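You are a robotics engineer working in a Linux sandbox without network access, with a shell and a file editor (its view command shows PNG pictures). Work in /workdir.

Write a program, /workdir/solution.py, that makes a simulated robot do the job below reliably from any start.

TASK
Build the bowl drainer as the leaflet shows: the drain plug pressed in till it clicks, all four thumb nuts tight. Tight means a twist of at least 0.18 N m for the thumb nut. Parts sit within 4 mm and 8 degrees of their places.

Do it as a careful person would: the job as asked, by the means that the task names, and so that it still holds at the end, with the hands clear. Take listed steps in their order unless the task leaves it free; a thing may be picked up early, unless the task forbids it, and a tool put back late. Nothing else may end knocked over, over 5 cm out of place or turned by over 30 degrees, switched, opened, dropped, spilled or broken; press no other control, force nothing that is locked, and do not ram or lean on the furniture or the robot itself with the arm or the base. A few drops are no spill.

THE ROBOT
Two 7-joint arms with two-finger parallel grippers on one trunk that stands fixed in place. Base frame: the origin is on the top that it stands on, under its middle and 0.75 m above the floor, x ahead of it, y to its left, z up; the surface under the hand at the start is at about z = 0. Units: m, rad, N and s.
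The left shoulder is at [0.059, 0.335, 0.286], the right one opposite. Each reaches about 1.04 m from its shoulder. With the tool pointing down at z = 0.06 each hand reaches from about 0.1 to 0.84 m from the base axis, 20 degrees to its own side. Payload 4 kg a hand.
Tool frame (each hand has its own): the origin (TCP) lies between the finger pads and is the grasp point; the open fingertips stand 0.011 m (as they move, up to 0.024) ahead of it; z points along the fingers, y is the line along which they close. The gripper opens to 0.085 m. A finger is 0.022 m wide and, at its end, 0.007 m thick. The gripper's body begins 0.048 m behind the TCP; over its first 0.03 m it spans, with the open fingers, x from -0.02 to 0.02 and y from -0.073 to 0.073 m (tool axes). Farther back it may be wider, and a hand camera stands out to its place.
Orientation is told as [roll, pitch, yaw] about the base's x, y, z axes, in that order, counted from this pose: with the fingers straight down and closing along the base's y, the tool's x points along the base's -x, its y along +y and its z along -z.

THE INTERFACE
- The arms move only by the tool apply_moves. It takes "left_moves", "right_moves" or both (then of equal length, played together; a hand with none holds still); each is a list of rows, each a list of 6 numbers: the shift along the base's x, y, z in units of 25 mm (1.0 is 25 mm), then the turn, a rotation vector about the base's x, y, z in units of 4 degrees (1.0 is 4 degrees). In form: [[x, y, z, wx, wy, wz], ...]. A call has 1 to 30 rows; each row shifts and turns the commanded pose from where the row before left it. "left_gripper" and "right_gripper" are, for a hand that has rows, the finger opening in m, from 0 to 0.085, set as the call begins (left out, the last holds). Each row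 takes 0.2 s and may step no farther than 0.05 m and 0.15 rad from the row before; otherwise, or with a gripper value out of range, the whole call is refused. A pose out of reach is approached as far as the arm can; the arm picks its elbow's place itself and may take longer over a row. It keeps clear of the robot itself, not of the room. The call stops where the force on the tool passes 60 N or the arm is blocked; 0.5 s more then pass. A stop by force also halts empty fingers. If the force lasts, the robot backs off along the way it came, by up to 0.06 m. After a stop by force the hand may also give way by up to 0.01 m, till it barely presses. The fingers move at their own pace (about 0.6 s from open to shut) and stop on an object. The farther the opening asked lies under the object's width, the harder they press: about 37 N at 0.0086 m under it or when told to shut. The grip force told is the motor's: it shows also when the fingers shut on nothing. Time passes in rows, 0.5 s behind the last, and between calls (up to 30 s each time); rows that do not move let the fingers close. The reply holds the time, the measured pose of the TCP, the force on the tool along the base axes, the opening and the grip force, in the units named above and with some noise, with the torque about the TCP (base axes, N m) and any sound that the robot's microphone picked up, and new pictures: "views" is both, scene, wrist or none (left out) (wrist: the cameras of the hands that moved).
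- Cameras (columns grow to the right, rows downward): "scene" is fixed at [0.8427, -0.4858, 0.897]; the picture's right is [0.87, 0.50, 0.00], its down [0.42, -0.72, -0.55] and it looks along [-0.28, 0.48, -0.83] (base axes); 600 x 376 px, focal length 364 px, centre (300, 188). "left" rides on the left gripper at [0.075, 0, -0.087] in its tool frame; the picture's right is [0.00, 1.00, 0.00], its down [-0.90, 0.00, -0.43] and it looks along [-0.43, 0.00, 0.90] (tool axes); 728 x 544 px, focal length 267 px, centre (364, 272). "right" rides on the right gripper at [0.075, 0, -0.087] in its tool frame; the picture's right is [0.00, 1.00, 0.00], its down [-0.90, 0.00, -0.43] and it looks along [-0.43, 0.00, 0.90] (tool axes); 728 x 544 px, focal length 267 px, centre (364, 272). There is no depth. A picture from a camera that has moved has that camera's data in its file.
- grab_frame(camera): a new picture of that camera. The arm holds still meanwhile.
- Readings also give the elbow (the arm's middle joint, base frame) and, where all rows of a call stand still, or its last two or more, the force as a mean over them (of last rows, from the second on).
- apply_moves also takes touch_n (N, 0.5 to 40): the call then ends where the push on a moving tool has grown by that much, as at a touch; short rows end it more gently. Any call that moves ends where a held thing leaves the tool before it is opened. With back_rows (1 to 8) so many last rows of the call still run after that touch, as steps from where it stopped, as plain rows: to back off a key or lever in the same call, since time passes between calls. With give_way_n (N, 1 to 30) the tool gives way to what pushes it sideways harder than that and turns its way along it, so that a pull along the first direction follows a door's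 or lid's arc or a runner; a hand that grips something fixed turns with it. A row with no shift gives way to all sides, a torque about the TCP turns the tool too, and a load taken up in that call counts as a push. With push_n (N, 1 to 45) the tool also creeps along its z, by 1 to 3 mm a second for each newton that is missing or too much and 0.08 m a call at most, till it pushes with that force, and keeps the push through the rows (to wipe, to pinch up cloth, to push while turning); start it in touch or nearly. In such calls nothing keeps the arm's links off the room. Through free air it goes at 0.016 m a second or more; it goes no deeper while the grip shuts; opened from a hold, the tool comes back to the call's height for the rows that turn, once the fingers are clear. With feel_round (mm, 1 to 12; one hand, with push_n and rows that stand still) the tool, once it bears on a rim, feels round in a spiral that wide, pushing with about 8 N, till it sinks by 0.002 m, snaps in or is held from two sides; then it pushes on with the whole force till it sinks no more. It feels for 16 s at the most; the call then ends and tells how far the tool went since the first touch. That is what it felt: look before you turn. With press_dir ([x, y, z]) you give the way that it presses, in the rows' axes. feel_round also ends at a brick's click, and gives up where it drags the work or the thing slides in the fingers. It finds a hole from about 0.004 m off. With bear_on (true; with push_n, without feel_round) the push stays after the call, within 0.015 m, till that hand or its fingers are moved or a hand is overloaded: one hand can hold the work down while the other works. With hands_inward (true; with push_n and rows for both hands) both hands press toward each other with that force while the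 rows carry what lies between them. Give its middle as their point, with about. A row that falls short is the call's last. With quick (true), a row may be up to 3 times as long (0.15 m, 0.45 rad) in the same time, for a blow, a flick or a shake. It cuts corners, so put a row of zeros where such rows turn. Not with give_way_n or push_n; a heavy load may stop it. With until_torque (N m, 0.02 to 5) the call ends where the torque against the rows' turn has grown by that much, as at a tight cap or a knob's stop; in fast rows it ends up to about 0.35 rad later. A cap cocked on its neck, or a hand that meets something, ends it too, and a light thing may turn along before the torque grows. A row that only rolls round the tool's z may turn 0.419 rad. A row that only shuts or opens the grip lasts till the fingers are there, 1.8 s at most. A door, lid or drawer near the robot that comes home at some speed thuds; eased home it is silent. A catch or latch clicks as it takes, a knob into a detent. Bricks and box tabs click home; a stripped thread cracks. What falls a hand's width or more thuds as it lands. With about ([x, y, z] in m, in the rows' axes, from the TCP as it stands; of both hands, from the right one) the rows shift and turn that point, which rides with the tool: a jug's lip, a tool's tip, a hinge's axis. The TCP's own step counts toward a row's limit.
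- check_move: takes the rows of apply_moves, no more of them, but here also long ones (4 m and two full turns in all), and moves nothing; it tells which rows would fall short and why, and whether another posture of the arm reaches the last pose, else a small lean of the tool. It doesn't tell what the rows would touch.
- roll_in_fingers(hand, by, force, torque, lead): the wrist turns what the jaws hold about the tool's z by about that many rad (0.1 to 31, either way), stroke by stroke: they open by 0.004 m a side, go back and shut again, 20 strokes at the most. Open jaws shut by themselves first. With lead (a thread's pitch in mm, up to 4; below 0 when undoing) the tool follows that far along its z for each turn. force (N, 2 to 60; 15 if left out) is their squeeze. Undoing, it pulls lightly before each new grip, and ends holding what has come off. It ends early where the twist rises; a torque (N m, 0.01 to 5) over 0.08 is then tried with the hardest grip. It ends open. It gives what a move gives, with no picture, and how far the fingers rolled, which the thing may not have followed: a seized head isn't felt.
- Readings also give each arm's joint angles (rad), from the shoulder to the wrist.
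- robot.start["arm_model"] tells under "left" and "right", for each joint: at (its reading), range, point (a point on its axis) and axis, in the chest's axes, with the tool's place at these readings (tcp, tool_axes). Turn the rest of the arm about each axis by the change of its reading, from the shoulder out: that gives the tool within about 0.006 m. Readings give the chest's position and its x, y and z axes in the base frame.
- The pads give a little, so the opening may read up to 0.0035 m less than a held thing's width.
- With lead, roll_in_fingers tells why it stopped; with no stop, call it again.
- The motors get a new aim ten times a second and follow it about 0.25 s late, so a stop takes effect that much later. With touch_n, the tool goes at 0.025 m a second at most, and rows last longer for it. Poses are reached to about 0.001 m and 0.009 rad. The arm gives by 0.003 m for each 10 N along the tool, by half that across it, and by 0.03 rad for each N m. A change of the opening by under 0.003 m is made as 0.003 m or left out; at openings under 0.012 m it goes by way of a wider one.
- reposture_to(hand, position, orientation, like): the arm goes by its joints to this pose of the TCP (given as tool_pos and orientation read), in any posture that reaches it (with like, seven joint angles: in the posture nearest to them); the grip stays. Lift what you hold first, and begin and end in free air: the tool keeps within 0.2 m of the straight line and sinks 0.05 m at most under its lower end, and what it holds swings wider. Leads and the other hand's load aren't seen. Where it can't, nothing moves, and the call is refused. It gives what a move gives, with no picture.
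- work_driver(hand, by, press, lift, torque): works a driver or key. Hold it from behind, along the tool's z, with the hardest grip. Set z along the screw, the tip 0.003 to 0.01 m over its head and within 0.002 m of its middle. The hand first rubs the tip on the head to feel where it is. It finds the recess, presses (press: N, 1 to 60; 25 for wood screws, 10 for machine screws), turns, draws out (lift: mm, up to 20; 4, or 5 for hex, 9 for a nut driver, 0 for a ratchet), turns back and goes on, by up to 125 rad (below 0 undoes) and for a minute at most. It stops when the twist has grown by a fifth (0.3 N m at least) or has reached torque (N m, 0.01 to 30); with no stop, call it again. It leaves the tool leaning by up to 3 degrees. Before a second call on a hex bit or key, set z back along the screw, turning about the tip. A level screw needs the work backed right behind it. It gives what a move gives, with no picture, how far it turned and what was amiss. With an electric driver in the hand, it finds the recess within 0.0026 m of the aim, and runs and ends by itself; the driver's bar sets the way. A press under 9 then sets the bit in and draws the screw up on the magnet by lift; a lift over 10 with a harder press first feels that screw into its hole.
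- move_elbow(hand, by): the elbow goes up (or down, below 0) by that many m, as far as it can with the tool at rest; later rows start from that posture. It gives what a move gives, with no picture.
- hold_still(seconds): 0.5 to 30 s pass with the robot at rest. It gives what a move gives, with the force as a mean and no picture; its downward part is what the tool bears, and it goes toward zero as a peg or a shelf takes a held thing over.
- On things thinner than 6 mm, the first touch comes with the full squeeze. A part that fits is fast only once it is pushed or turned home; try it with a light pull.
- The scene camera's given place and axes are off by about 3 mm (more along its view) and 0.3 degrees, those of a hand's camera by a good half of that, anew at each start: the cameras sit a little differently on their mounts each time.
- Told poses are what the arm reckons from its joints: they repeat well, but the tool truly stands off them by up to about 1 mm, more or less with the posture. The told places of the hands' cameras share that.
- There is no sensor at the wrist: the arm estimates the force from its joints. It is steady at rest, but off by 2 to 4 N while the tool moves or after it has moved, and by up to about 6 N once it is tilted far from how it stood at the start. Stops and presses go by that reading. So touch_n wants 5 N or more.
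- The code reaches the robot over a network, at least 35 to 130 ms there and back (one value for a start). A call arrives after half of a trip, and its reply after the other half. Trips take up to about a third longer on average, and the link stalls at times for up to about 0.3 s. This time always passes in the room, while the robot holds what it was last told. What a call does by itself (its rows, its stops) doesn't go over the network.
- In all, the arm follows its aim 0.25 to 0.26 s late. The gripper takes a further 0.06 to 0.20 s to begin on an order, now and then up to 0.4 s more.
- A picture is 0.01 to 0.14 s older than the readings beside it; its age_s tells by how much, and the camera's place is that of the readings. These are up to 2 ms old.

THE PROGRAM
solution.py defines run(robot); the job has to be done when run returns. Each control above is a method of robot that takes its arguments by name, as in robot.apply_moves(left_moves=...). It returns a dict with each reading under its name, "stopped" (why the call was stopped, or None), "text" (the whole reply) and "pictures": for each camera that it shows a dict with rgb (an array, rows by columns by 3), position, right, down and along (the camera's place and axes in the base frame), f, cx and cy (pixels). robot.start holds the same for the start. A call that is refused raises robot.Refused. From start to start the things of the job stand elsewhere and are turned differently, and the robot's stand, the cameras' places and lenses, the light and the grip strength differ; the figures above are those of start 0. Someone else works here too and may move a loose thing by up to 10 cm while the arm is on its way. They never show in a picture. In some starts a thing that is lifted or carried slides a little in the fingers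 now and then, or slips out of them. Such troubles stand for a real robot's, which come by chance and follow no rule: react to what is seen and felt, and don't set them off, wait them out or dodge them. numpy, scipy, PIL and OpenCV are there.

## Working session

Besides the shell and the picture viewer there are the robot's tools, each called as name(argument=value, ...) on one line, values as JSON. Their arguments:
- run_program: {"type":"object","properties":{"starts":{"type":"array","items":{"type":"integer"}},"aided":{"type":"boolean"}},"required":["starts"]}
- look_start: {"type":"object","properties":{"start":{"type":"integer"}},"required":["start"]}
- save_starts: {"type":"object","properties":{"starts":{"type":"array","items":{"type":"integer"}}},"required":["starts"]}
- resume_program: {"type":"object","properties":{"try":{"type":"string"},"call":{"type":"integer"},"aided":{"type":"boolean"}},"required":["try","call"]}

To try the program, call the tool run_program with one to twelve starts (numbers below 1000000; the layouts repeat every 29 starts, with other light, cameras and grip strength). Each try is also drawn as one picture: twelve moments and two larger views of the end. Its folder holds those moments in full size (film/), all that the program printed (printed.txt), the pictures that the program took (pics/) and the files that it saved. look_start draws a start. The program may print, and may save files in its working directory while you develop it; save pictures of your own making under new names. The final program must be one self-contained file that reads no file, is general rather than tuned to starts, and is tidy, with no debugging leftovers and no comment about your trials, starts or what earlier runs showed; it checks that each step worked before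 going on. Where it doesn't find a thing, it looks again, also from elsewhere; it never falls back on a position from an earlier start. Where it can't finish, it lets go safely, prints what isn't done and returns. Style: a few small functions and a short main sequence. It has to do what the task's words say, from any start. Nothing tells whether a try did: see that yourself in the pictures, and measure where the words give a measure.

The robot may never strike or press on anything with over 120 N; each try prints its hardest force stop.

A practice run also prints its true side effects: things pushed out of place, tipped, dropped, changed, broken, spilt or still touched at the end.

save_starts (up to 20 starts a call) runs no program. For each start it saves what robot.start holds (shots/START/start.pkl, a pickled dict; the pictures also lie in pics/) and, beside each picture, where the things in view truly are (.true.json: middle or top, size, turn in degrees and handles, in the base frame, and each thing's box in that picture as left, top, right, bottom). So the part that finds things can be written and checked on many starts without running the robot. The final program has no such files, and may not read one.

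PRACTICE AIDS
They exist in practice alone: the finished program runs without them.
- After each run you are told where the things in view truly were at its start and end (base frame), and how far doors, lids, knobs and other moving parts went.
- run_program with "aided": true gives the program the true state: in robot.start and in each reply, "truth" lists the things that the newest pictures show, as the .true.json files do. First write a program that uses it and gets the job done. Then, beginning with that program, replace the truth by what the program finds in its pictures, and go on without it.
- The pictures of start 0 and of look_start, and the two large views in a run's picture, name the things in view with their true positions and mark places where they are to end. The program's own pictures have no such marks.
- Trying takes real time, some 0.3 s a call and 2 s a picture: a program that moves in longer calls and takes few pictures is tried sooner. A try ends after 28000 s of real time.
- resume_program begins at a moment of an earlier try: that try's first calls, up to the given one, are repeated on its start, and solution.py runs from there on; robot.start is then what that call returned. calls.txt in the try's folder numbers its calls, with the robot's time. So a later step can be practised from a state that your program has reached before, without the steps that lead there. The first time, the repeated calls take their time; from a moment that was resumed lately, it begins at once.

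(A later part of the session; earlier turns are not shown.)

```bash
cd /workdir; ls; wc -l src/*.py; cat src/a_geom.py src/b_shape.py
```

```text
all.py
cal.py
dev.py
dims.pkl
dims.py
dims0.pkl
lib.py
mont.py
pics
runs
shots
solution.py
src
start0
t1.py
t2.py
v
   72 src/a_geom.py
  122 src/b_shape.py
  107 src/c_parts.py
  187 src/d_view.py
   84 src/e_find.py
   66 src/f_kinds.py
  119 src/g_arm.py
  148 src/h_world.py
  905 total
"""Builds the bowl drainer of the leaflet with two arms and their hand cameras."""
import functools
import itertools

import cv2
import numpy as np
from scipy.spatial import ConvexHull
from scipy.spatial.transform import Rotation

MM = 1e-3
UP = np.array([0.0, 0.0, 1.0])


# ---------------------------------------------------------------- poses

def rot(vector):
    return cv2.Rodrigues(np.asarray(vector, float))[0]


def rotvec(matrix):
    return Rotation.from_matrix(matrix[:3, :3]).as_rotvec()


def pose(position=(0, 0, 0), rotation=None):
    frame = np.eye(4)
    frame[:3, 3] = position
    if rotation is not None:
        frame[:3, :3] = rotation
    return frame


def flat(x=0.0, y=0.0, z=0.0, yaw=0.0):
    return pose((x, y, z), rot(UP * yaw))


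def inverse(frame):
    return pose(-frame[:3, :3].T @ frame[:3, 3], frame[:3, :3].T)


def carry(frame, points):
    return np.asarray(points, float) @ frame[:3, :3].T + frame[:3, 3]


def shifted(frame, shift):
    return pose(frame[:3, 3] + shift, frame[:3, :3])


def turned(frame, vector, about):
    """The frame, turned by a rotation vector about a point."""
    rotation = rot(vector)
    return pose(about + rotation @ (frame[:3, 3] - about), rotation @ frame[:3, :3])


def unit(vector):
    return vector / (np.linalg.norm(vector, axis=-1, keepdims=True) + 1e-12)


def angle(first, second):
    return np.arccos(np.clip(unit(first) @ unit(second), -1, 1))


def heading(frame):
    return np.arctan2(frame[1, 0], frame[0, 0])


def apart(first, second):
    return np.linalg.norm(first[:3, 3] - second[:3, 3])


def twist(first, second):
    return np.linalg.norm(rotvec(first[:3, :3] @ second[:3, :3].T))


# ---------------------------------------------------------------- shapes (drawn in mm)

LIGHT, TEAL, DARK, HOLE, STEEL = range(5)


def rect(size_x, size_y, z, x=0.0, y=0.0):
    return [(x + a * size_x / 2, y + b * size_y / 2, z) for a, b in ((-1, -1), (1, -1), (1, 1), (-1, 1))]


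def ring(diameter, z, x=0.0, y=0.0, sides=16):
    turns = np.arange(sides) * 2 * np.pi / sides
    return [(x + diameter / 2 * np.cos(a), y + diameter / 2 * np.sin(a), z) for a in turns]


def block(size_x, size_y, low, high, x=0.0, y=0.0):
    return rect(size_x, size_y, low, x, y) + rect(size_x, size_y, high, x, y)


class Shape:
    """Convex solids, with the edges that a camera can see on them."""

    def __init__(self):
        self.solids, self.edges = [], []

    def solid(self, corners, colour, edges=True):
        corners = np.array(corners, float) * MM
        hull = ConvexHull(corners)
        _, first = np.unique(hull.equations.round(5) + 0.0, axis=0, return_index=True)
        self.solids.append((hull.equations[first], corners[hull.vertices], colour))
        for face, others in enumerate(hull.neighbors if edges else []):
            for k, other in enumerate(others):
                normals = hull.equations[[face, other], :3]
                if other > face and normals[0] @ normals[1] < 0.9999:
                    self.edges.append((*corners[np.delete(hull.simplices[face], k)], *normals, colour))
        return self

    def outline(self, corners, normal, colour):
        """A closed line on a face, counter-clockwise seen from outside."""
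        corners, normal = np.array(corners, float) * MM, np.array(normal, float)
        for start, end in zip(corners, np.roll(corners, -1, 0)):
            self.edges.append((start, end, normal, normal, colour))
        return self

    def prism(self, corners, height, colour):
        """The edges of an upright prism whose counter-clockwise outline need not be convex."""
        corners = np.array(corners, float) * MM
        ends, rise = np.roll(corners, -1, 0), UP * height * MM
        sides = unit(np.cross(ends - corners, UP))
        for start, end, side, before in zip(corners, ends, sides, np.roll(sides, 1, 0)):
            self.edges += [(start, end, side, -UP, colour), (start + rise, end + rise, side, UP, colour),
                           (start, start + rise, side, before, colour)]
        return self

    def bore(self, diameter, low, high, x=0.0, y=0.0):
        self.outline(ring(diameter, high, x, y, 12), UP, HOLE)
        return self.outline(ring(diameter, low, x, y, 12)[::-1], -UP, HOLE)

    def wire(self, path, diameter, across, colour):
        """A round wire along a path that lies square to the direction across."""
        path, across = np.array(path, float), np.array(across, float)
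        for start, end in zip(path, path[1:]):
            other = np.cross(unit(end - start), across)
            spokes = [across * np.cos(a) + other * np.sin(a) for a in np.arange(12) * np.pi / 6]
            self.solid([p + s * diameter / 2 for p in (start, end) for s in spokes[::2]], colour, False)
            for k, spoke in enumerate(spokes):
                normals = unit(spoke + spokes[k - 1]), unit(spoke + spokes[(k + 1) % 12])
                ends = [(p + spoke * diameter * 0.505) * MM for p in (start, end)]
                self.edges.append((*ends, *normals, colour))
        return self

    def done(self, spacing=2.5):
        """Spreads points along the edges."""
        starts, ends, left, right, colour = (np.array(column) for column in zip(*self.edges))
        lengths = np.linalg.norm(ends - starts, axis=1) / MM
        counts = np.ceil(lengths / spacing - 0.01).astype(int)
        edge = np.repeat(np.arange(len(counts)), counts)
        share = np.concatenate([(np.arange(n) + 0.5) / n for n in counts])
        self.points = starts[edge] + share[:, None] * (ends - starts)[edge]
        self.along, self.colour = unit(ends - starts)[edge], colour[edge]
        self.left, self.right = left[edge], right[edge]
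        self.worth = (np.minimum(1, np.sqrt(20 / lengths)) * lengths / counts / spacing)[edge]
        self.sharp = (self.left * self.right).sum(1)
        self.sharp = (self.sharp < 0.8) | (self.sharp > 0.9999)
        self.corners = np.vstack([corners for _, corners, _ in self.solids])
        self.low, self.high = self.corners.min(0), self.corners.max(0)
        self.middle = (self.low + self.high) / 2
        cells = np.vstack([self.corners, self.points])
        self.hull_points = cells[np.unique(np.round(cells / (1.5 * spacing * MM)), axis=0, return_index=True)[1]]
        self.radius = np.linalg.norm(self.corners - self.middle, axis=1).max()
        self.planes = np.vstack([planes for planes, _, _ in self.solids]).astype(np.float32)
        self.firsts = np.cumsum([0] + [len(planes) for planes, _, _ in self.solids[:-1]])
        return self

    def crossings(self, points, rays):
        """How far along each ray it enters and leaves each solid (all in the shape's frame)."""
        height = self.planes[:, :3] @ points.T.astype(np.float32) + self.planes[:, 3:] + 0.1 * MM
        rate = self.planes[:, :3] @ rays.T.astype(np.float32) + 1e-9
        crossing = -height / rate
        return (np.maximum.reduceat(np.where(rate < 0, crossing, 0), self.firsts),
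                np.minimum.reduceat(np.where(rate > 0, crossing, 1), self.firsts))

    def hides(self, points, eye):
        """Which of the points lie behind a solid, seen from the eye (both in the shape's frame)."""
        rays, offsets = unit(eye - points), self.middle - points
        near = np.linalg.norm(offsets - (offsets * rays).sum(1, keepdims=True) * rays, axis=1) < self.radius
        hidden = np.zeros(len(points), bool)
        if near.any():
            enter, leave = self.crossings(points[near], rays[near])
            hidden[near] = (leave > np.maximum(enter, 0)).any(0)
        return hidden

    def top_under(self, points, place):
        """The height of the placed shape's top at these points of the bench; 0 beside it."""
        enter, leave = self.crossings(carry(inverse(place), points * [1, 1, 0] + UP / 2), -place[2:3, :3])
        return np.where(leave > enter, 0.5 - enter, 0).max(0)

    def clearance(self, points):
        """About how far each point (in the shape's frame) lies outside the solids."""
        height = self.planes[:, :3] @ points.T.astype(np.float32) + self.planes[:, 3:]
        return np.maximum.reduceat(height, self.firsts).min(0)
```

```bash
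cd /workdir; cat src/c_parts.py src/d_view.py
```

```text
def finger_tip(gap):
    """How far the fingertips stand ahead of the tool's origin."""
    return np.sqrt(0.0575 ** 2 - (gap / 2 - 0.0055) ** 2) - 0.033


@functools.lru_cache(maxsize=None)
def gripper(gap):
    """The hand at an opening of so many mm, in the tool's frame."""
    shape, half, tip = Shape(), gap / 2, finger_tip(gap * MM) / MM
    for side in (-1, 1):
        def plate(width, *outline):
            shape.solid([(x, side * (half + y), tip - z) for x in (-width / 2, width / 2) for y, z in outline], DARK)
        plate(22, (0, 0), (7, 0), (7, 38), (0, 38))
        plate(15, (7, 10), (12, 11), (14, 45), (7, 45))
        plate(27, (3, 40), (13, 38), (31, 51), (31, 62), (3, 52))
        plate(39, (2, 42), (13, 42), (20 - half, 77 + tip), (7 - half, 77 + tip))
        plate(27, (20, 52), (31, 52), (58 - 0.7 * half, 88 + tip), (44 - 0.7 * half, 88 + tip))
    shape.solid(block(30, 36, -70, -48), DARK).solid(ring(76, -62, sides=8) + ring(94, -95, sides=8), DARK)
    return shape.done(5)


def wrist():
    """The wrist and its camera, in the tool's frame."""
    return Shape().solid(ring(96, -95, sides=8) + ring(96, -350, sides=8), DARK).solid(
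        block(66, 46, -125, -76, 62), DARK).done(8)


def finger_marks():
    """The bright strips and the dark holes on the open fingers, which show how the camera sits."""
    shape = Shape().solid(block(1, 1, -200, -199), DARK, False)
    for side in (-1, 1):
        strip = [(11, side * y, z) for y, z in ((44.11, -26.06), (44.11, 8.62), (49.56, 8.62), (49.56, -26.06))]
        shape.outline(strip[::side], (1, 0, 0), HOLE)
        for y, z in ((29.56, -57.66), (23.96, -64.22)):
            shape.outline([(19.5, side * y + a, z + b) for a, b, _ in ring(2.23, 0, sides=12)], (1, 0, 0), HOLE)
    return shape.done(1.5)


SOCKETS = [(x, y) for x in (70, -140) for y in (64, -64)]
RIBS = [(-87, 0), (-35, 0), (17, 0)]
POCKET, DRAIN = (123, 35), (123, -46)


def tray():
    shape = Shape().solid(block(319, 169, 0, 6), LIGHT, False)
    for side in (-1, 1):
        shape.solid(block(320, 4, 0, 15.6, 0, side * 83), LIGHT).solid(block(4, 162, 0, 15.6, side * 158), LIGHT)
        shape.solid(block(59, 3.2, 6, 18, POCKET[0], POCKET[1] + side * 27.9), LIGHT)
        shape.solid(block(3.2, 52.6, 6, 18, POCKET[0] + side * 27.9, POCKET[1]), LIGHT)
    for spot in SOCKETS:
        shape.solid(block(24, 24, 6, 30, *spot), LIGHT).outline(rect(13.2, 13.2, 30, *spot), UP, HOLE)
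    for spot in RIBS:
        shape.solid(rect(6, 28, 6, *spot) + rect(4.5, 27, 15, *spot), LIGHT)
    shape.solid(ring(28, 6, *DRAIN) + ring(28, 19.5, *DRAIN), LIGHT).outline(ring(19, 19.5, *DRAIN), UP, HOLE)
    return shape.done()


def hoop():
    half = [(0, 30, 14.6)] + [(0, 14.6 + 15.4 * np.cos(a), 50.9 + 15.4 * np.sin(a)) for a in np.arange(4) * np.pi / 6]
    path = half + [(0, -y, z) for _, y, z in half[::-1]]
    return Shape().solid(block(13.8, 71.8, 0, 14.6), TEAL).wire(path, 3.6, (1, 0, 0), LIGHT).done()


def plug():
    return Shape().solid(ring(29, 6) + ring(29, 18), DARK).solid(ring(17, 0) + ring(17, 6), DARK).done()


def holder():
    return Shape().solid(block(51.6, 51.6, 0, 69.5), TEAL).outline(rect(45.8, 45.8, 69.5), UP, LIGHT).done()


def divider():
    shape, plate = Shape(), rect(52.8, 3, 0) + block(60.8, 3, 8, 65.5) + rect(24.3, 3, 83.7)
    for yaw in (-np.pi / 4, np.pi / 4):
        shape.solid(carry(flat(yaw=yaw), plate), LIGHT)
    return shape.done()


def leg():
    shape = Shape().solid(rect(9, 9, 0) + block(12.7, 12.7, 3, 120), LIGHT)
    return shape.wire([(0, 0, 120), (0, 0, 151)], 5.6, (1, 0, 0), STEEL).done()


def shelf():
    shape = Shape()
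    for y in (-64, 64):
        shape.solid(block(224.6, 15.2, 0, 11.3, 0, y), LIGHT).bore(7, 0, 11.3, 105, y).bore(7, 0, 11.3, -105, y)
    for x in np.arange(-4, 5) * 22:
        shape.wire([(x, -56.4, 7), (x, 56.4, 7)], 2.9, (1, 0, 0), LIGHT)
    return shape.done(3)


def rail():
    return Shape().solid(block(14.5, 145, 0, 12.9), LIGHT).bore(7.4, 0, 12.9, 0, 64).bore(7.4, 0, 12.9, 0, -64).done()


def nut():
    star = [point for k in range(8) for point in carry(flat(yaw=k * np.pi / 4), [
        (12.9, -1.3, 4.5), (12.9, 1.3, 4.5), (10.7, 4.43, 4.5)])]
    shape = Shape().solid(ring(23, 4.5) + ring(23, 15.8), TEAL, False).prism(star, 11.3, TEAL)
    return shape.solid(ring(14, 0) + ring(14, 4.5), TEAL).bore(6.4, 0, 15.8).done(2)


def mat():
    return Shape().solid(block(880, 320, 0, 6), DARK).done(6)


# ---------------------------------------------------------------- seeing

CAMERA = pose((0.0751, 0, -0.0873), np.array([[0, -0.90251, -0.43067], [1, 0, 0], [0, -0.43067, 0.90251]]))


def told_place(picture):
    axes = np.column_stack([picture["right"], picture["down"], picture["along"]])
    return pose(picture["position"], Rotation.from_matrix(axes).as_matrix())


def tealness(colours):
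    return np.clip((colours[..., 1] - colours[..., 0]) / (colours[..., 1] + 8) * 4 - 0.8, 0, 1)


class View:
    """One picture, with the camera's place and the parts of it that the own hand leaves free."""

    def __init__(self, picture, frame, tool=None, gap=None):
        self.frame, self.back, self.tool = frame, inverse(frame), tool
        self.focal, self.centre = picture["f"], np.array([picture["cx"], picture["cy"]]) - 0.5
        self.image = cv2.GaussianBlur(np.asarray(picture["rgb"], np.float32), (0, 0), 0.6)
        self.size = np.array(self.image.shape[1::-1])
        self.free = np.zeros(self.image.shape[:2], np.uint8)
        self.free[2:-2, 2:-2] = 1
        if tool is not None:
            self.free = self.without([(gripper(round(gap / MM)), tool)], 2)

    def project(self, points):
        local = carry(self.back, points)
        depth = np.maximum(local[..., 2], 0.005)
        return local[..., :2] / depth[..., None] * self.focal + self.centre, depth

    def without(self, bodies, margin):
        """The free part of the picture, less what these placed shapes cover."""
        free = self.free.copy()
        for shape, place in bodies:
            for _, corners, _ in shape.solids:
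                outline = cv2.convexHull(self.project(carry(place, corners))[0].round().astype(np.int32))
                cv2.fillConvexPoly(free, outline, 0)
                cv2.polylines(free, [outline], True, 0, 2 * margin)
        return free

    def shows(self, shape, place):
        """The share of a shape that lies in the free part of the picture."""
        return self.pick(self.free, self.project(carry(place, shape.points[::7]))[0]).mean()

    def pick(self, table, pixels):
        """The table's entries at these pixels; those outside the picture get its border's."""
        spots = np.clip(pixels + 0.5, 0, self.size - 1).astype(np.int32)
        return table[spots[..., 1], spots[..., 0]]

    def sample(self, pixels):
        return cv2.remap(self.image, pixels.astype(np.float32), None, cv2.INTER_LINEAR, borderMode=cv2.BORDER_REPLICATE)

    def edges(self, shape, place, others=(), most=400):
        """The edge points of a shape that this picture would show."""
        eye = self.frame[:3, 3]
        own_eye = carry(inverse(place), eye)
        rays = unit(own_eye - shape.points)
        left, right = (shape.left * rays).sum(1), (shape.right * rays).sum(1)
        rim = left * right < 0
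        shown = np.flatnonzero(rim | shape.sharp & (np.minimum(left, right) > 0.12))
        pixels, _ = self.project(carry(place, shape.points[shown]))
        shown = shown[self.pick(self.free, pixels) > 0]
        shown = shown[np.unique(np.linspace(0, len(shown) - 1, min(len(shown), int(1.5 * most))).astype(int))]
        shown = shown[~shape.hides(shape.points[shown], own_eye)]
        for other, where in in_the_way(others, carry(place, shape.middle), shape.radius, eye):
            back = inverse(where)
            shown = shown[~other.hides(carry(back @ place, shape.points[shown]), carry(back, eye))]
        return Edges(self, shape, place, shown, rim[shown])


def in_the_way(bodies, middle, radius, eye):
    """Those placed shapes that may stand between a ball and the eye."""
    for shape, place in bodies:
        offset, ray = carry(place, shape.middle) - middle, eye - middle
        if np.linalg.norm(offset - np.clip(offset @ ray / (ray @ ray), 0, 1) * ray) < radius + shape.radius:
            yield shape, place


class Edges:
    """Edge points in one picture, with the way out of the shape across each."""

    def __init__(self, view, shape, place, shown, rim):
        points, along, colour = shape.points[shown], shape.along[shown], shape.colour[shown]
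        outward = np.where((colour == HOLE)[:, None], np.cross(along, shape.left[shown]),
                           shape.left[shown] + shape.right[shown])
        self.view, self.colour, self.rim = view, colour, rim
        self.points = carry(place, points)
        self.pixels, self.depth = view.project(self.points)
        step = view.project(carry(place, points + along * MM))[0] - self.pixels
        out = view.project(carry(place, points + outward * 0.1 * MM))[0] - self.pixels
        self.tangent = unit(step)
        self.normal = self.tangent[:, ::-1] * [1, -1]
        self.normal *= np.where((self.normal * out).sum(1, keepdims=True) < 0, -1, 1)
        self.weight = np.clip(np.linalg.norm(step, axis=1) * self.depth / (view.focal * MM), 0, 1)
        self.weight *= np.where(rim | (colour == HOLE), 1.0, 0.5) * shape.worth[shown]

    def slopes(self, about):
        """How far each point moves across its edge (px) with a shift, and a turn about a point."""
        frame = self.view.frame
        lean = (self.normal * (self.pixels - self.view.centre)).sum(1, keepdims=True)
        shift = (self.view.focal * self.normal @ frame[:3, :2].T - lean * frame[:3, 2]) / self.depth[:, None]
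        return np.hstack([shift, np.cross(self.points - about, shift)])

    def contrast(self, reach):
        """The picture's contrast across each edge, at whole pixels from -reach to reach."""
        line = self.pixels[:, None] + np.arange(-reach - 1, reach + 2)[:, None] * self.normal[:, None]
        colours = sum(self.view.sample(line + side * self.tangent[:, None]) for side in (-1.2, 0, 1.2)) / 3
        fall = colours[:, :-2] - colours[:, 2:]
        strength = np.sqrt((fall ** 2).mean(2))
        wrong = np.where((self.colour == HOLE)[:, None], fall.sum(2) > 0,
                         (self.rim & (self.colour == TEAL))[:, None] & (fall[..., 1] - fall[..., 0] < 0.5))
        level = 2.0 + 0.035 * colours[:, 1:-1].mean(2)
        return np.where(wrong, 0.15, 1) * strength / level * self.view.pick(self.view.free, line[:, 1:-1])

    def painted(self):
        """Whether the picture has the shape's colour just inside each point of its outline."""
        inner, outer = self.view.sample(self.pixels[:, None] + np.array([[-2.0], [2.5]]) * self.normal[:, None]).swapaxes(0, 1)
        ratio, teal = (inner.mean(1) + 4) / (outer.mean(1) + 4), tealness(inner) > 0.2
        return ~self.rim | np.select([self.colour == TEAL, self.colour == LIGHT, self.colour == DARK],
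                                     [teal, (ratio > 0.5) & ~teal, (ratio < 1.2) & ~teal], True)

    def match(self, reach):
        """The offset (px) of the picture's edge that best goes with each point, and the trust in it."""
        span = int(np.ceil(2 * reach)) + 1
        contrast = self.contrast(span)
        before, here, after = contrast[:, :-2], contrast[:, 1:-1], contrast[:, 2:]
        offsets = np.arange(1 - span, span) + 0.5 * (after - before) / np.maximum(2 * here - before - after, 1e-6)
        trust = np.where((here >= before) & (here > after), here ** 2 / (here ** 2 + 1.5 ** 2), 0)
        trust *= np.exp(-0.5 * (offsets / reach) ** 2)
        best = np.arange(len(trust)), trust.argmax(1)
        return np.where(trust[best] > 0, offsets[best], 0), trust[best]


def nudged(place, change, about):
    return shifted(turned(place, change[3:], about), change[:3])


def spread(shift, turn, frame=None):
    """A matrix whose columns are the likely errors of a pose: mm and degrees, in a frame's axes."""
    sizes = np.diag(np.r_[np.broadcast_to(shift, 3) * MM, np.radians(np.broadcast_to(turn, 3))])
    return sizes if frame is None else np.kron(np.eye(2), frame[:3, :3]) @ sizes


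def best_change(sets, about, errors, rng):
    """Searches the changes of a pose, in units of its likely errors, for the best lie on the pictures' edges."""
    slopes = np.vstack([edges.slopes(about) for edges in sets]) @ errors
    weight = np.concatenate([edges.weight for edges in sets]).astype(np.float32)
    reach = int(np.clip(3 * np.median(np.linalg.norm(slopes, axis=1)), 4, 40))
    contrast = np.vstack([edges.contrast(reach) for edges in sets])
    worth = (contrast ** 2 / (contrast ** 2 + 2.5 ** 2)).astype(np.float32)
    worth = np.pad(worth, ((0, 0), (1, 1)), constant_values=worth.mean())
    rows = np.arange(len(worth)) * worth.shape[1]
    tries = rng.normal(size=(1200, 6))
    for size in (0.4, 0.2, 0.1, 0.05, 0):
        table = cv2.GaussianBlur(worth, (0, 1), max(0.3, size * reach / 6), borderType=cv2.BORDER_REPLICATE).ravel()
        spots = np.clip((tries @ slopes.T).astype(np.float32) + (reach + 1.5), 0, 2 * reach + 2).astype(np.int32)
        score = table[spots + rows] @ weight / weight.sum() - 0.002 * (tries ** 2).sum(1)
        best = tries[np.argsort(-score)[:20]]
        tries = np.vstack([best, np.repeat(best, 20, 0) + size * rng.normal(size=(400, 6))])
    return best[0]


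def fit(shape, guess, views, errors, others=(), search=True, about=None):
    """The pose near a guess in which a shape's edges lie on those of the pictures, and how well they do."""
    place, total, rng, quality = guess, np.zeros(6), np.random.default_rng(0), 0.0
    about = carry(guess, shape.middle) if about is None else about
    for reach in [0, 0][:2 * search] + [2.0, 1.5, 1.2, 1.0]:
        most = (500 if reach else 250) // len(views) + 30
        sets = [edges for edges in (view.edges(shape, place, others, most) for view in views) if len(edges.rim)]
        if sum(len(edges.rim) for edges in sets) < 12:
            return place, 0.0
        if reach:
            slopes = np.vstack([edges.slopes(about) for edges in sets]) @ errors
            weight = np.concatenate([edges.weight for edges in sets])
            offsets, trust = np.hstack([edges.match(reach) for edges in sets])
            quality = trust * np.concatenate([edges.painted() for edges in sets]) @ weight / weight.sum()
            weighted = slopes.T * trust * weight * min(1.0, 100 / weight.sum()) * 2
            total += np.linalg.solve(weighted @ slopes + np.eye(6), weighted @ offsets - total)
        else:
            size = 0.35 if total.any() else 1.0
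            total += size * best_change(sets, about, errors * size, rng)
        place = nudged(guess, errors @ total, about)
    return place, quality
```

```bash
cd /workdir; cat src/e_find.py src/f_kinds.py
```

```text
# ---------------------------------------------------------------- finding things

class Evidence:
    """What several pictures show at each height over a patch of the table, laid out as maps."""

    def __init__(self, views, known, frame, size, cell=2 * MM):
        self.views = [(view, view.without(known, 1)) for view in views]
        self.frame, self.cell, self.levels = frame, cell, {}
        self.counts = np.round(np.array(size) / cell).astype(int)
        self.corner = -np.array(size) / 2

    def level(self, height):
        """Maps at a height (mm): edges facing eight ways, then teal, bright and dark."""
        if height not in self.levels:
            maps, weights = np.zeros((11, *self.counts[::-1]), np.float32), 0.15
            grid = np.array([[self.cell, 0, self.corner[0]], [0, self.cell, self.corner[1]], [0, 0, height * MM], [0, 0, 1]])
            for view, unknown in self.views:
                lens = np.array([[view.focal, 0, view.centre[0]], [0, view.focal, view.centre[1]], [0, 0, 1]])
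                warp = lens @ (view.back @ self.frame)[:3] @ grid
                depth = warp[2] @ np.stack(np.broadcast_arrays(*np.ogrid[:self.counts[1], :self.counts[0]][::-1], 1), 1)
                image, free = (cv2.warpPerspective(source, warp, tuple(self.counts), flags=cv2.WARP_INVERSE_MAP | cv2.INTER_LINEAR)
                               for source in (view.image, unknown))
                weight = (free * (depth > 0.03) / (0.5 + (depth / 0.4) ** 2)).astype(np.float32)
                maps += weight * self.features(image)
                weights = weights + weight
            self.levels[height] = (maps / weights * 255).astype(np.uint8)
        return self.levels[height]

    @staticmethod
    def features(image):
        grey = image @ np.float32([0.45, 0.35, 0.2])
        dx, dy = (cv2.Sobel(grey, cv2.CV_32F, *way) / (4 * (2 + 0.035 * grey)) for way in ((1, 0), (0, 1)))
        power = dx * dx + dy * dy + 1e-6
        strength = 1 / (power + 2.0 ** 2) / power ** 2
        maps = []
        for way in np.arange(8) * np.pi / 8:
            across = (np.float32(np.cos(way)) * dx + np.float32(np.sin(way)) * dy) ** 2
            maps.append(across * across * across * strength)
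        ratio = (grey + 3) / (cv2.blur(grey, (25, 25)) + 3)
        return np.array(maps + [tealness(image), np.clip(ratio * 2 - 1.2, 0, 1), np.clip(2.2 - ratio * 2.2, 0, 1)])

    def candidates(self, shape, rest, turn, count, allowed=None):
        """The likeliest poses of a shape that lies as in rest, turned about the vertical by up to turn."""
        points, ways, tops, colours = template(shape, rest)
        step = min(np.radians(15), 2.2 * self.cell / np.linalg.norm(points[:, :2], axis=1).max())
        margin = int(np.abs(points[:, :2]).max() * 1.5 / self.cell) + 2
        heights = (np.round(np.r_[points[:, 2], tops[:, 2]] / (4 * MM)) * 4 + 2).astype(int)
        padded = {h: np.pad(self.level(h), ((0, 0), (margin, margin), (margin, margin))) for h in set(heights)}
        best, best_yaw = np.zeros(self.counts[::-1], np.uint16), np.zeros(self.counts[::-1], np.float32)
        for yaw in np.linspace(0, turn, int(np.ceil(turn / step)), endpoint=False):
            cells = np.round(carry(flat(yaw=yaw), np.vstack([points, tops]))[:, :2] / self.cell).astype(int) + margin
            layers = np.r_[np.round((ways + yaw) / (np.pi / 8)).astype(int) % 8, 8 + colours]
            score = np.zeros_like(best)
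            for (x, y), height, layer in zip(cells, heights, layers):
                score += padded[height][layer, y:y + best.shape[0], x:x + best.shape[1]]
            best_yaw[score > best] = yaw
            best = np.maximum(best, score)
        if allowed:
            rows, columns = np.indices(best.shape)
            best *= allowed(carry(self.frame, np.dstack([self.corner + np.dstack([columns, rows]) * self.cell, 0 * rows])))
        rows, columns = np.nonzero(best == cv2.dilate(best, np.ones((9, 9), np.uint8)))
        order = np.argsort(-best[rows, columns].astype(int))[:count]
        return [(best[y, x] / 255 / len(heights),
                 self.frame @ flat(*(self.corner + np.array([x, y]) * self.cell), 0, best_yaw[y, x]) @ rest)
                for y, x in zip(rows[order], columns[order])]


def template(shape, rest, count=48):
    """A shape from above: edge points with the ways they face, and points on its top with their colours."""
    eye = carry(inverse(rest), UP * 10)
    left, right = (shape.left @ rest[2, :3]), (shape.right @ rest[2, :3])
    along = shape.along @ rest[:3, :3].T
    good = (np.maximum(left, right) > 0.1) & ((np.minimum(left, right) < 0.1) | shape.sharp) & (np.abs(along[:, 2]) < 0.8)
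    good &= ~shape.hides(shape.points, eye) & (shape.colour != STEEL)
    shares = np.cumsum(shape.worth * good)
    chosen = np.searchsorted(shares, (np.arange(count) + 0.5) / count * shares[-1])
    points = carry(rest, shape.points[chosen])
    inside = shape.points[chosen] - 2.5 * MM * np.where((left < right)[chosen, None], shape.left[chosen], shape.right[chosen])
    painted = np.flatnonzero((shape.colour[chosen] == shape.solids[0][2]) & (shape.clearance(inside) < 0.5 * MM))[::2]
    tops = carry(rest, inside[painted])
    colours = np.full(len(tops), {TEAL: 0, LIGHT: 1, DARK: 2}[shape.solids[0][2]])
    return points, np.arctan2(along[chosen, 1], along[chosen, 0]) + np.pi / 2, tops, colours


# ---------------------------------------------------------------- the kinds of parts

X, Y = np.eye(3)[:2]
DIAGONAL = unit(X + Y)


class Hold:
    """One way to take a part: the tool's pose in the part's frame."""

    def __init__(self, tool, width, opening, cost):
        self.tool, self.width, self.opening, self.cost = tool, width, opening, cost


def holds(centre, closing, width, opening, leans, depths, cost=0.0):
    """Holds round a point of an upright part (mm), leaning about the closing line, the tips so far past the point."""
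    for lean, depth, side in itertools.product(sorted({*leans, *(-np.array(leans))}), depths, (1, -1)):
        ahead = rot(closing * np.radians(lean)) @ -UP
        origin = np.array(centre) * MM + ahead * (depth * MM - finger_tip(width * MM))
        axes = np.column_stack([np.cross(side * closing, ahead), side * closing, ahead])
        yield Hold(pose(origin, axes), width * MM, opening * MM,
                   cost + abs(abs(lean) - leans[0]) / 20 + (depths[0] - depth) / 4)


class Kind:
    """A kind of part: its shape, how often it repeats round its axis, how it can lie and be held, how deep it goes in."""

    def __init__(self, name, shape, repeats, leans, ways, entry):
        self.name, self.shape, self.repeats, self.entry = name, shape, repeats, entry * MM
        self.twins = [flat(yaw=2 * np.pi * k / repeats) for k in range(repeats)]
        self.holds = []
        for hold, twin in itertools.product([hold for way in ways for hold in way], self.twins):
            if not any(np.allclose(twin @ hold.tool, other.tool, atol=1e-6) for other in self.holds):
                self.holds.append(Hold(twin @ hold.tool, hold.width, hold.opening, hold.cost))
        self.rests = []
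        for lean in leans:
            turn = pose(rotation=rot(Y * np.radians(lean)))
            x, y, _ = carry(turn, shape.middle)
            self.rests.append(shifted(turn, (-x, -y, MAT - carry(turn, shape.corners)[:, 2].min())))


MAT = 6 * MM
FLATS = rot(UP * np.pi / 8) @ Y
TRAY = Kind("drip tray", tray(), 1, [0], [], 0)
HOOP = Kind("wire hoop", hoop(), 2, [0, 94], [
    holds((0, 0, 7.5), X, 13.8, 30, (0, 10, 20), (5, 3, 1)),
    holds((0, 0, 8), Y, 71.8, 85, (45, 30, 60), (7, 4, 1, -2), 3)], 9)
PLUG = Kind("drain plug", plug(), 8, [0, 92, 180], [
    holds((0, 0, 13), Y, 29, 45, (0, 15, 30, 45, 60), (5, 3, 1))], 8)
HOLDER = Kind("spoon holder", holder(), 4, [0, 90, 180], [
    holds((0, 0, 58), Y, 51.6, 70, (0, 15, 30, 45, 60), (10,)),
    holds((0, 0, 35), Y, 51.6, 70, (45, 135), (10,), 4)], 12)
DIVIDER = Kind("cross divider", divider(), 4, [0, 90], [
    holds((*(17 * DIAGONAL[:2]), 75), np.cross(UP, DIAGONAL), 3, 16, (0, 15), (5, 3)),
    holds((*(19 * DIAGONAL[:2]), 55), np.cross(UP, DIAGONAL), 3, 16, (45, 30, 60), (7, 4), 4)], 67)
LEG = Kind("rack leg", leg(), 4, [90], [
    holds((0, 0, height), Y, 12.7, 30, (45, 35, 55), (-1, -3), cost) for height, cost in ((85, 0), (100, 0.5))], 24)
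SHELF = Kind("wire shelf", shelf(), 2, [0], [
    holds((x, y, 7), X, 47, 62, (0, 10, 20), (5, 3.5, 2), (x + abs(y)) / 15) for x in (0, 22) for y in (0, -20, 20)], 34)
RAIL = Kind("side rail", rail(), 2, [0, 90], [
    holds((0, y, 6.5), X, 14.5, 30, (0, 15, 30), (4, 2, 0), y / 15) for y in (0, 25)], 23)
NUT = Kind("thumb nut", nut(), 8, [0, 40, 90, 180], [
    holds((0, 0, 10), FLATS, 24.6, 40, (0,), (6, 4, 2)),
    holds((0, 0, 10), FLATS, 24.6, 40, (45, 25, 65, 135), (5, 2, -1), 4)], 10)
KIT = {TRAY: 1, SHELF: 1, HOLDER: 1, HOOP: 3, RAIL: 2, LEG: 4, NUT: 4, DIVIDER: 1, PLUG: 1}
```

```bash
cd /workdir; cat src/g_arm.py src/h_world.py
```

```text
# ---------------------------------------------------------------- the arms

WRIST, MARKS = wrist(), finger_marks()
DOWN = np.diag([-1.0, 1.0, -1.0])
OPEN = 0.085


class Trouble(Exception):
    """A step did not go as planned; the part has to be looked at again."""


def between(first, second, step, rolls=0):
    """Tool poses from the first (left out) to the second, with so many whole rolls on the way."""
    swing = unit(np.cross(first[:3, 2], second[:3, 2])) * angle(first[:3, 2], second[:3, 2])
    roll = heading((rot(swing) @ first[:3, :3]).T @ second[:3, :3]) + 2 * np.pi * rolls
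    count = int(np.ceil(max(apart(first, second) / step, np.hypot(np.linalg.norm(swing), roll) / min(0.14, 8 * step), 0.1)))
    return [pose(first[:3, 3] + share * (second - first)[:3, 3], rot(swing * share) @ first[:3, :3] @ rot(UP * roll * share))
            for share in np.arange(1, count + 1) / count]


class Arm:
    """One arm with its gripper and camera."""

    def __init__(self, robot, side):
        self.robot, self.side, self.load, self.held, self.asked = robot, side, None, None, OPEN
        model, start = robot.start["arm_model"][side], robot.start
        points, axes = np.array(model["point"]), np.array(model["axis"])
        self.shoulder = points[1] + start["chest position"]
        self.upper, self.fore = (np.linalg.norm(points[k + 2] - points[k]) for k in (1, 3))
        self.hand = np.linalg.norm(points[5] - model["tcp"])
        hinge = np.array(model["tool_axes"]) @ np.cross(axes[4] * np.sign(axes[4] @ (points[5] - points[3])), model["tool_axes"][2])
        self.spin = -np.sign(axes[6] @ model["tool_axes"][2])
        self.roll_zero = model["at"][6] - self.spin * np.arctan2(hinge[1], hinge[0])
        self.easy = list(model["at"])
        self.note(start)
        self.mount = self.calibrate(start["pictures"][side])
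        self.note(start)

    @staticmethod
    def calibrate(picture):
        """The camera's true place on the hand, from where the open fingers stand in its picture."""
        marks, quality = fit(MARKS, np.eye(4), [View(picture, CAMERA)], spread(2.5, 0.15), about=CAMERA[:3, 3])
        return inverse(marks) @ CAMERA if quality > 0.6 else CAMERA

    def note(self, reply):
        """Takes this arm's readings, and its picture if there is one, from a reply."""
        self.reply, self.gap = reply, reply[self.side + "_finger_gap"]
        self.joints, self.force = reply[self.side + "_joint angles"], np.array(reply[self.side + "_force"])
        turn = Rotation.from_euler("xyz", reply[self.side + "_orientation"]).as_matrix() @ DOWN
        picture = reply.get("pictures", {}).get(self.side)
        self.tool = pose(reply[self.side + "_tool_pos"], told_place(picture)[:3, :3] @ CAMERA[:3, :3].T if picture else turn)
        self.view = picture and View(picture, self.tool @ getattr(self, "mount", CAMERA), self.tool, self.gap)
        return reply

    def posture(self, tool):
        """With the elbow up: the wrist's distance from the shoulder, its bend, and the last joint's angle."""
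        reach = tool[:3, 3] - self.hand * tool[:3, 2] - self.shoulder
        distance, way = np.linalg.norm(reach), unit(reach)
        along = np.clip((self.fore ** 2 - self.upper ** 2 + distance ** 2) / (2 * distance * self.fore), -1, 1)
        forearm = way * along - unit(UP - way * way[2]) * np.sqrt(1 - along ** 2)
        hinge = tool[:3, :3].T @ np.cross(forearm, tool[:3, 2])
        roll = self.roll_zero + self.spin * np.arctan2(hinge[1], hinge[0])
        return distance, angle(forearm, tool[:3, 2]), (roll + np.pi) % (2 * np.pi) - np.pi

    def strain(self, tool):
        """How awkward a pose is for this arm; infinite where it is out of reach."""
        distance, bend, roll = self.posture(tool)
        if not (0.26 < distance < 0.715 and 0.2 < bend < 1.92 and abs(roll) < 2.9):
            return np.inf
        return (max(0, distance - 0.66) / 0.03 + max(0, 0.33 - distance) / 0.04 + max(0, bend - 1.7) / 0.1
                + max(0, 0.55 - bend) / 0.1 + max(0, abs(roll) - 2.6) / 0.2)

    def within_reach(self, tool):
        reach = tool[:3, 3] - self.hand * tool[:3, 2] - self.shoulder
        over = np.linalg.norm(reach[:2]) - np.sqrt(max(0.718 ** 2 - reach[2] ** 2, 0.01))
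        return shifted(tool, -max(over, 0) * unit(reach * [1, 1, 0]))

    def sweep(self, first, second):
        """Poses between two, rolling the way round that the last joint allows."""
        rolls = [self.posture(tool)[2] for tool in [self.tool, first] + between(first, second, 0.05)]
        end = np.unwrap([self.joints[6]] + rolls)[-1]
        extra = self.spin * np.round(end / (2 * np.pi))
        return [self.within_reach(tool) for tool in between(first, second, 0.04, extra)]

    def follow(self, path, gap=None, look=False, rest=0, **options):
        """Moves through the poses; tells why it stopped early, if it did."""
        rows = [[*((b - a)[:3, 3] / 0.025), *(np.degrees(rotvec(b[:3, :3] @ a[:3, :3].T)) / 4)]
                for a, b in zip([self.tool] + path, path)] + [[0] * 6] * (rest + look)
        if gap is not None:
            self.asked = options[self.side + "_gripper"] = float(np.clip(gap, 0, OPEN))
        for first in range(0, len(rows), 30):
            if look and first + 30 >= len(rows):
                options["views"] = "wrist"
            batch = [[float(value) for value in row] for row in rows[first:first + 30]]
            if self.note(self.robot.apply_moves(**{self.side + "_moves": batch}, **options))["stopped"]:
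                return self.reply["stopped"]
        return None

    def go(self, *goals, step=0.015, **options):
        """Moves in straight lines through the goals."""
        return self.follow([tool for a, b in zip((self.tool,) + goals, goals) for tool in between(a, b, step)], **options)

    def repose(self, goal):
        """Goes to a pose by the joints, with the elbow up."""
        like = self.easy[:6] + [float(self.posture(goal)[2])]
        turn = Rotation.from_matrix(goal[:3, :3] @ DOWN).as_euler("xyz")
        self.note(self.robot.reposture_to(hand=self.side, position=goal[:3, 3].tolist(), orientation=turn.tolist(), like=like))

    def at(self, goal):
        return apart(self.tool, goal) < 4 * MM and twist(self.tool, goal) < 0.04

    def heard(self, sound):
        return sound in self.reply["text"].lower()

    @property
    def parking(self):
        return pose(self.shoulder * [1, 1, 0] + [0.27, 0.2 * np.sign(self.shoulder[1]), 0.36], DOWN)


# ---------------------------------------------------------------- the bench and what lies on it

MAT_SHAPE = mat()
LEAFLET = Shape().solid([(x, y, z) for x in (-280, 340) for y, z in ((175, 0), (325, 285), (430, 285), (430, 0))], DARK).done(10)


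class Thing:
    """A part of the kit: where it is (None if that is not known) and, once fitted, where it sits on the tray."""

    def __init__(self, kind):
        self.kind, self.shape, self.place, self.seat, self.quality = kind, kind.shape, None, None, 0.0

    @property
    def middle(self):
        return carry(self.place, self.shape.middle)


def distance(shape, place, other, where):
    """About how far two placed shapes are apart, if they are near each other."""
    least = 0.05
    for solid, body, frame in ((shape, other, inverse(place) @ where), (other, shape, inverse(where) @ place)):
        points = carry(frame, body.hull_points)
        points = points[((points > solid.low - 0.025) & (points < solid.high + 0.025)).all(1)]
        if len(points):
            least = min(least, solid.clearance(points).min())
    return least


class Bench:
    """The mat, the leaflet behind it and the parts of the kit, as far as they have been seen."""

    def __init__(self):
        self.mat, self.things = None, [Thing(kind) for kind, count in KIT.items() for _ in range(count)]
        self.tray = self.things[0]

    def bodies(self, *but):
        return [(thing.shape, thing.place) for thing in self.things if thing.place is not None and thing not in but]

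    def find_mat(self, views):
        """Finds the mat; its y axis points to the leaflet, on the robot's side."""
        guesses = Evidence(views, [], flat(0.55), (0.9, 1.2), 4 * MM).candidates(MAT_SHAPE, np.eye(4), np.pi, 3)
        place, quality = max((fit(MAT_SHAPE, guess, views, spread((8, 8, 0), (0, 0, 1))) for _, guess in guesses), key=lambda f: f[1])
        self.mat = place @ flat(yaw=np.pi * (place[:3, 1] @ place[:3, 3] > 0))
        return quality > 0.4

    def move_tray(self, place):
        self.tray.place = place
        for thing in self.things:
            if thing.seat is not None:
                thing.place = place @ thing.seat

    def floor(self, points):
        """The height of the mat or the table under these points."""
        return MAT * (np.abs(carry(inverse(self.mat), points)[..., :2]) < MAT_SHAPE.high[:2]).all(-1)

    def on_table(self, points):
        """Whether a part could lie at these points: on the table, before or beside the leaflet."""
        x, y, _ = np.moveaxis(carry(inverse(self.mat), points), -1, 0)
        return (y > -0.215) & ((y < 0.19) | (np.abs(x - 0.03) > 0.3))

    def grounded(self, shape, place, others=()):
        """The pose, raised or lowered till the shape touches what is under it."""
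        points = carry(place, shape.hull_points)
        under = self.floor(points)
        for other, where in others:
            if np.linalg.norm((carry(where, other.middle) - points.mean(0))[:2]) < other.radius + shape.radius:
                under = np.maximum(under, other.top_under(points, where))
        return shifted(place, UP * (under - points[:, 2]).max())

    def settled(self, shape, place, others=()):
        """The pose into which the shape would tip from this one."""
        def height(trial):
            return carry(trial, shape.middle)[2]
        place = self.grounded(shape, place, others)
        for step in np.radians([4, 4, 4, 4, 4, 4, 4, 4, 2, 1]):
            trials = [self.grounded(shape, turned(place, rot(UP * k * np.pi / 4) @ self.mat[:3, 0] * step,
                                                  carry(place, shape.middle)), others) for k in range(8)]
            best = min(trials, key=height)
            place = best if height(best) < height(place) - 0.02 * MM else place
        return place

    def clearance(self, bodies, but=()):
        """The least distance of these placed shapes from the leaflet and the parts."""
        least = 0.05
        for (shape, place), (other, where) in itertools.product(bodies, self.bodies(*but) + [(LEAFLET, self.mat)]):
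            if np.linalg.norm(carry(place, shape.middle) - carry(where, other.middle)) < shape.radius + other.radius + 0.02:
                least = min(least, distance(shape, place, other, where))
        return least

    def headroom(self, bodies):
        """The least height of these placed shapes over the mat or the table."""
        points = np.vstack([carry(place, shape.corners) for shape, place in bodies])
        edge = np.max([self.floor(points + side * self.mat[:3, k] * 3 * MM) for k in (0, 1) for side in (-1, 1)], 0)
        return (points[:, 2] - edge).min()

    def measure(self, thing, guess, views, doubt=4):
        """The best fit of a loose part near a guess: lying level, or tipped over an edge."""
        shape, others = thing.shape, self.bodies(thing)
        views = sorted((view for view in views if view.shows(shape, guess) > 0.35),
                       key=lambda view: apart(view.frame, guess) / view.focal / view.shows(shape, guess))[:3]
        if not views:
            return guess, 0.0
        turn = min(np.degrees(doubt * MM / shape.radius), 12)
        rest = min(thing.kind.rests, key=lambda rest: abs(abs(rest[2, 2] - guess[2, 2])))
        level = self.grounded(shape, levelled(guess, rest, thing.kind), others)
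        fits = [fit(shape, level, views, spread((doubt, doubt, 0.4), (0.3, 0.3, turn)), others)]
        if thing.kind is not TRAY and (fits[0][1] < 0.6 or self.uneven(shape, fits[0][0], others)):
            starts = [guess] + [self.settled(shape, shifted(fits[0][0], side * 6 * MM * self.mat[:3, k]), others)
                                for k in (0, 1) for side in (-1, 1)]
            for k, start in enumerate(starts):
                if all(twist(start, other) > 0.1 for other in starts[:k]):
                    place, quality = fit(shape, start, views, spread((doubt, doubt, 1.5), turn), others)
                    fits.append((place, quality - 0.03 - 10 * max(0, apart(place, self.grounded(shape, place, others)) - 2 * MM)))
        return max(fits, key=lambda f: f[1])

    def uneven(self, shape, place, others):
        """Whether the ground under the shape has a step in it."""
        points = carry(place, shape.corners)
        return np.ptp(self.floor(points)) > 0 or points[:, 2].min() > MAT + 2 * MM

    def find(self, kind, views, frame, size, rests=None):
        """Looks in a patch of the bench for the parts of this kind whose place is not known."""
        missing = [thing for thing in self.things if thing.kind is kind and thing.place is None]
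        if not missing:
            return
        evidence = Evidence(views, self.bodies(), frame, size)
        guesses = sorted((guess for rest in rests or kind.rests for guess in evidence.candidates(
            kind.shape, rest, 2 * np.pi / (kind.repeats if abs(rest[2, 2]) > 0.999 else 1), len(missing) + 4, self.on_table)),
            key=lambda guess: -guess[0])[:2 * len(missing) + 4]
        fits = [self.measure(missing[0], guess, views) for score, guess in guesses if score > 0.55 * guesses[0][0]]
        log(kind.name, [(round(float(s), 2), round(float(q), 2), (carry(p, kind.shape.middle) / MM).round().astype(int).tolist(), round(np.degrees(angle(p[:3, 2], UP)))) for (s, _), (p, q) in zip(guesses, fits)])
        for place, quality in sorted(fits, key=lambda f: -f[1]):
            if missing and quality > 0.5 and self.clearance([(kind.shape, place)]) > -2 * MM:
                thing = missing.pop()
                thing.place, thing.quality = place, quality


def levelled(place, rest, kind):
    """The pose nearest to this one in which a part lies as in rest."""
    up = max((inverse(rest @ twin)[:3, 2] for twin in kind.twins), key=lambda up: place[2, :3] @ up)
    now = place[:3, :3] @ up
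    return turned(place, unit(np.cross(now, UP)) * angle(now, UP), carry(place, kind.shape.middle))


def log(*words):
    print(*words)
```

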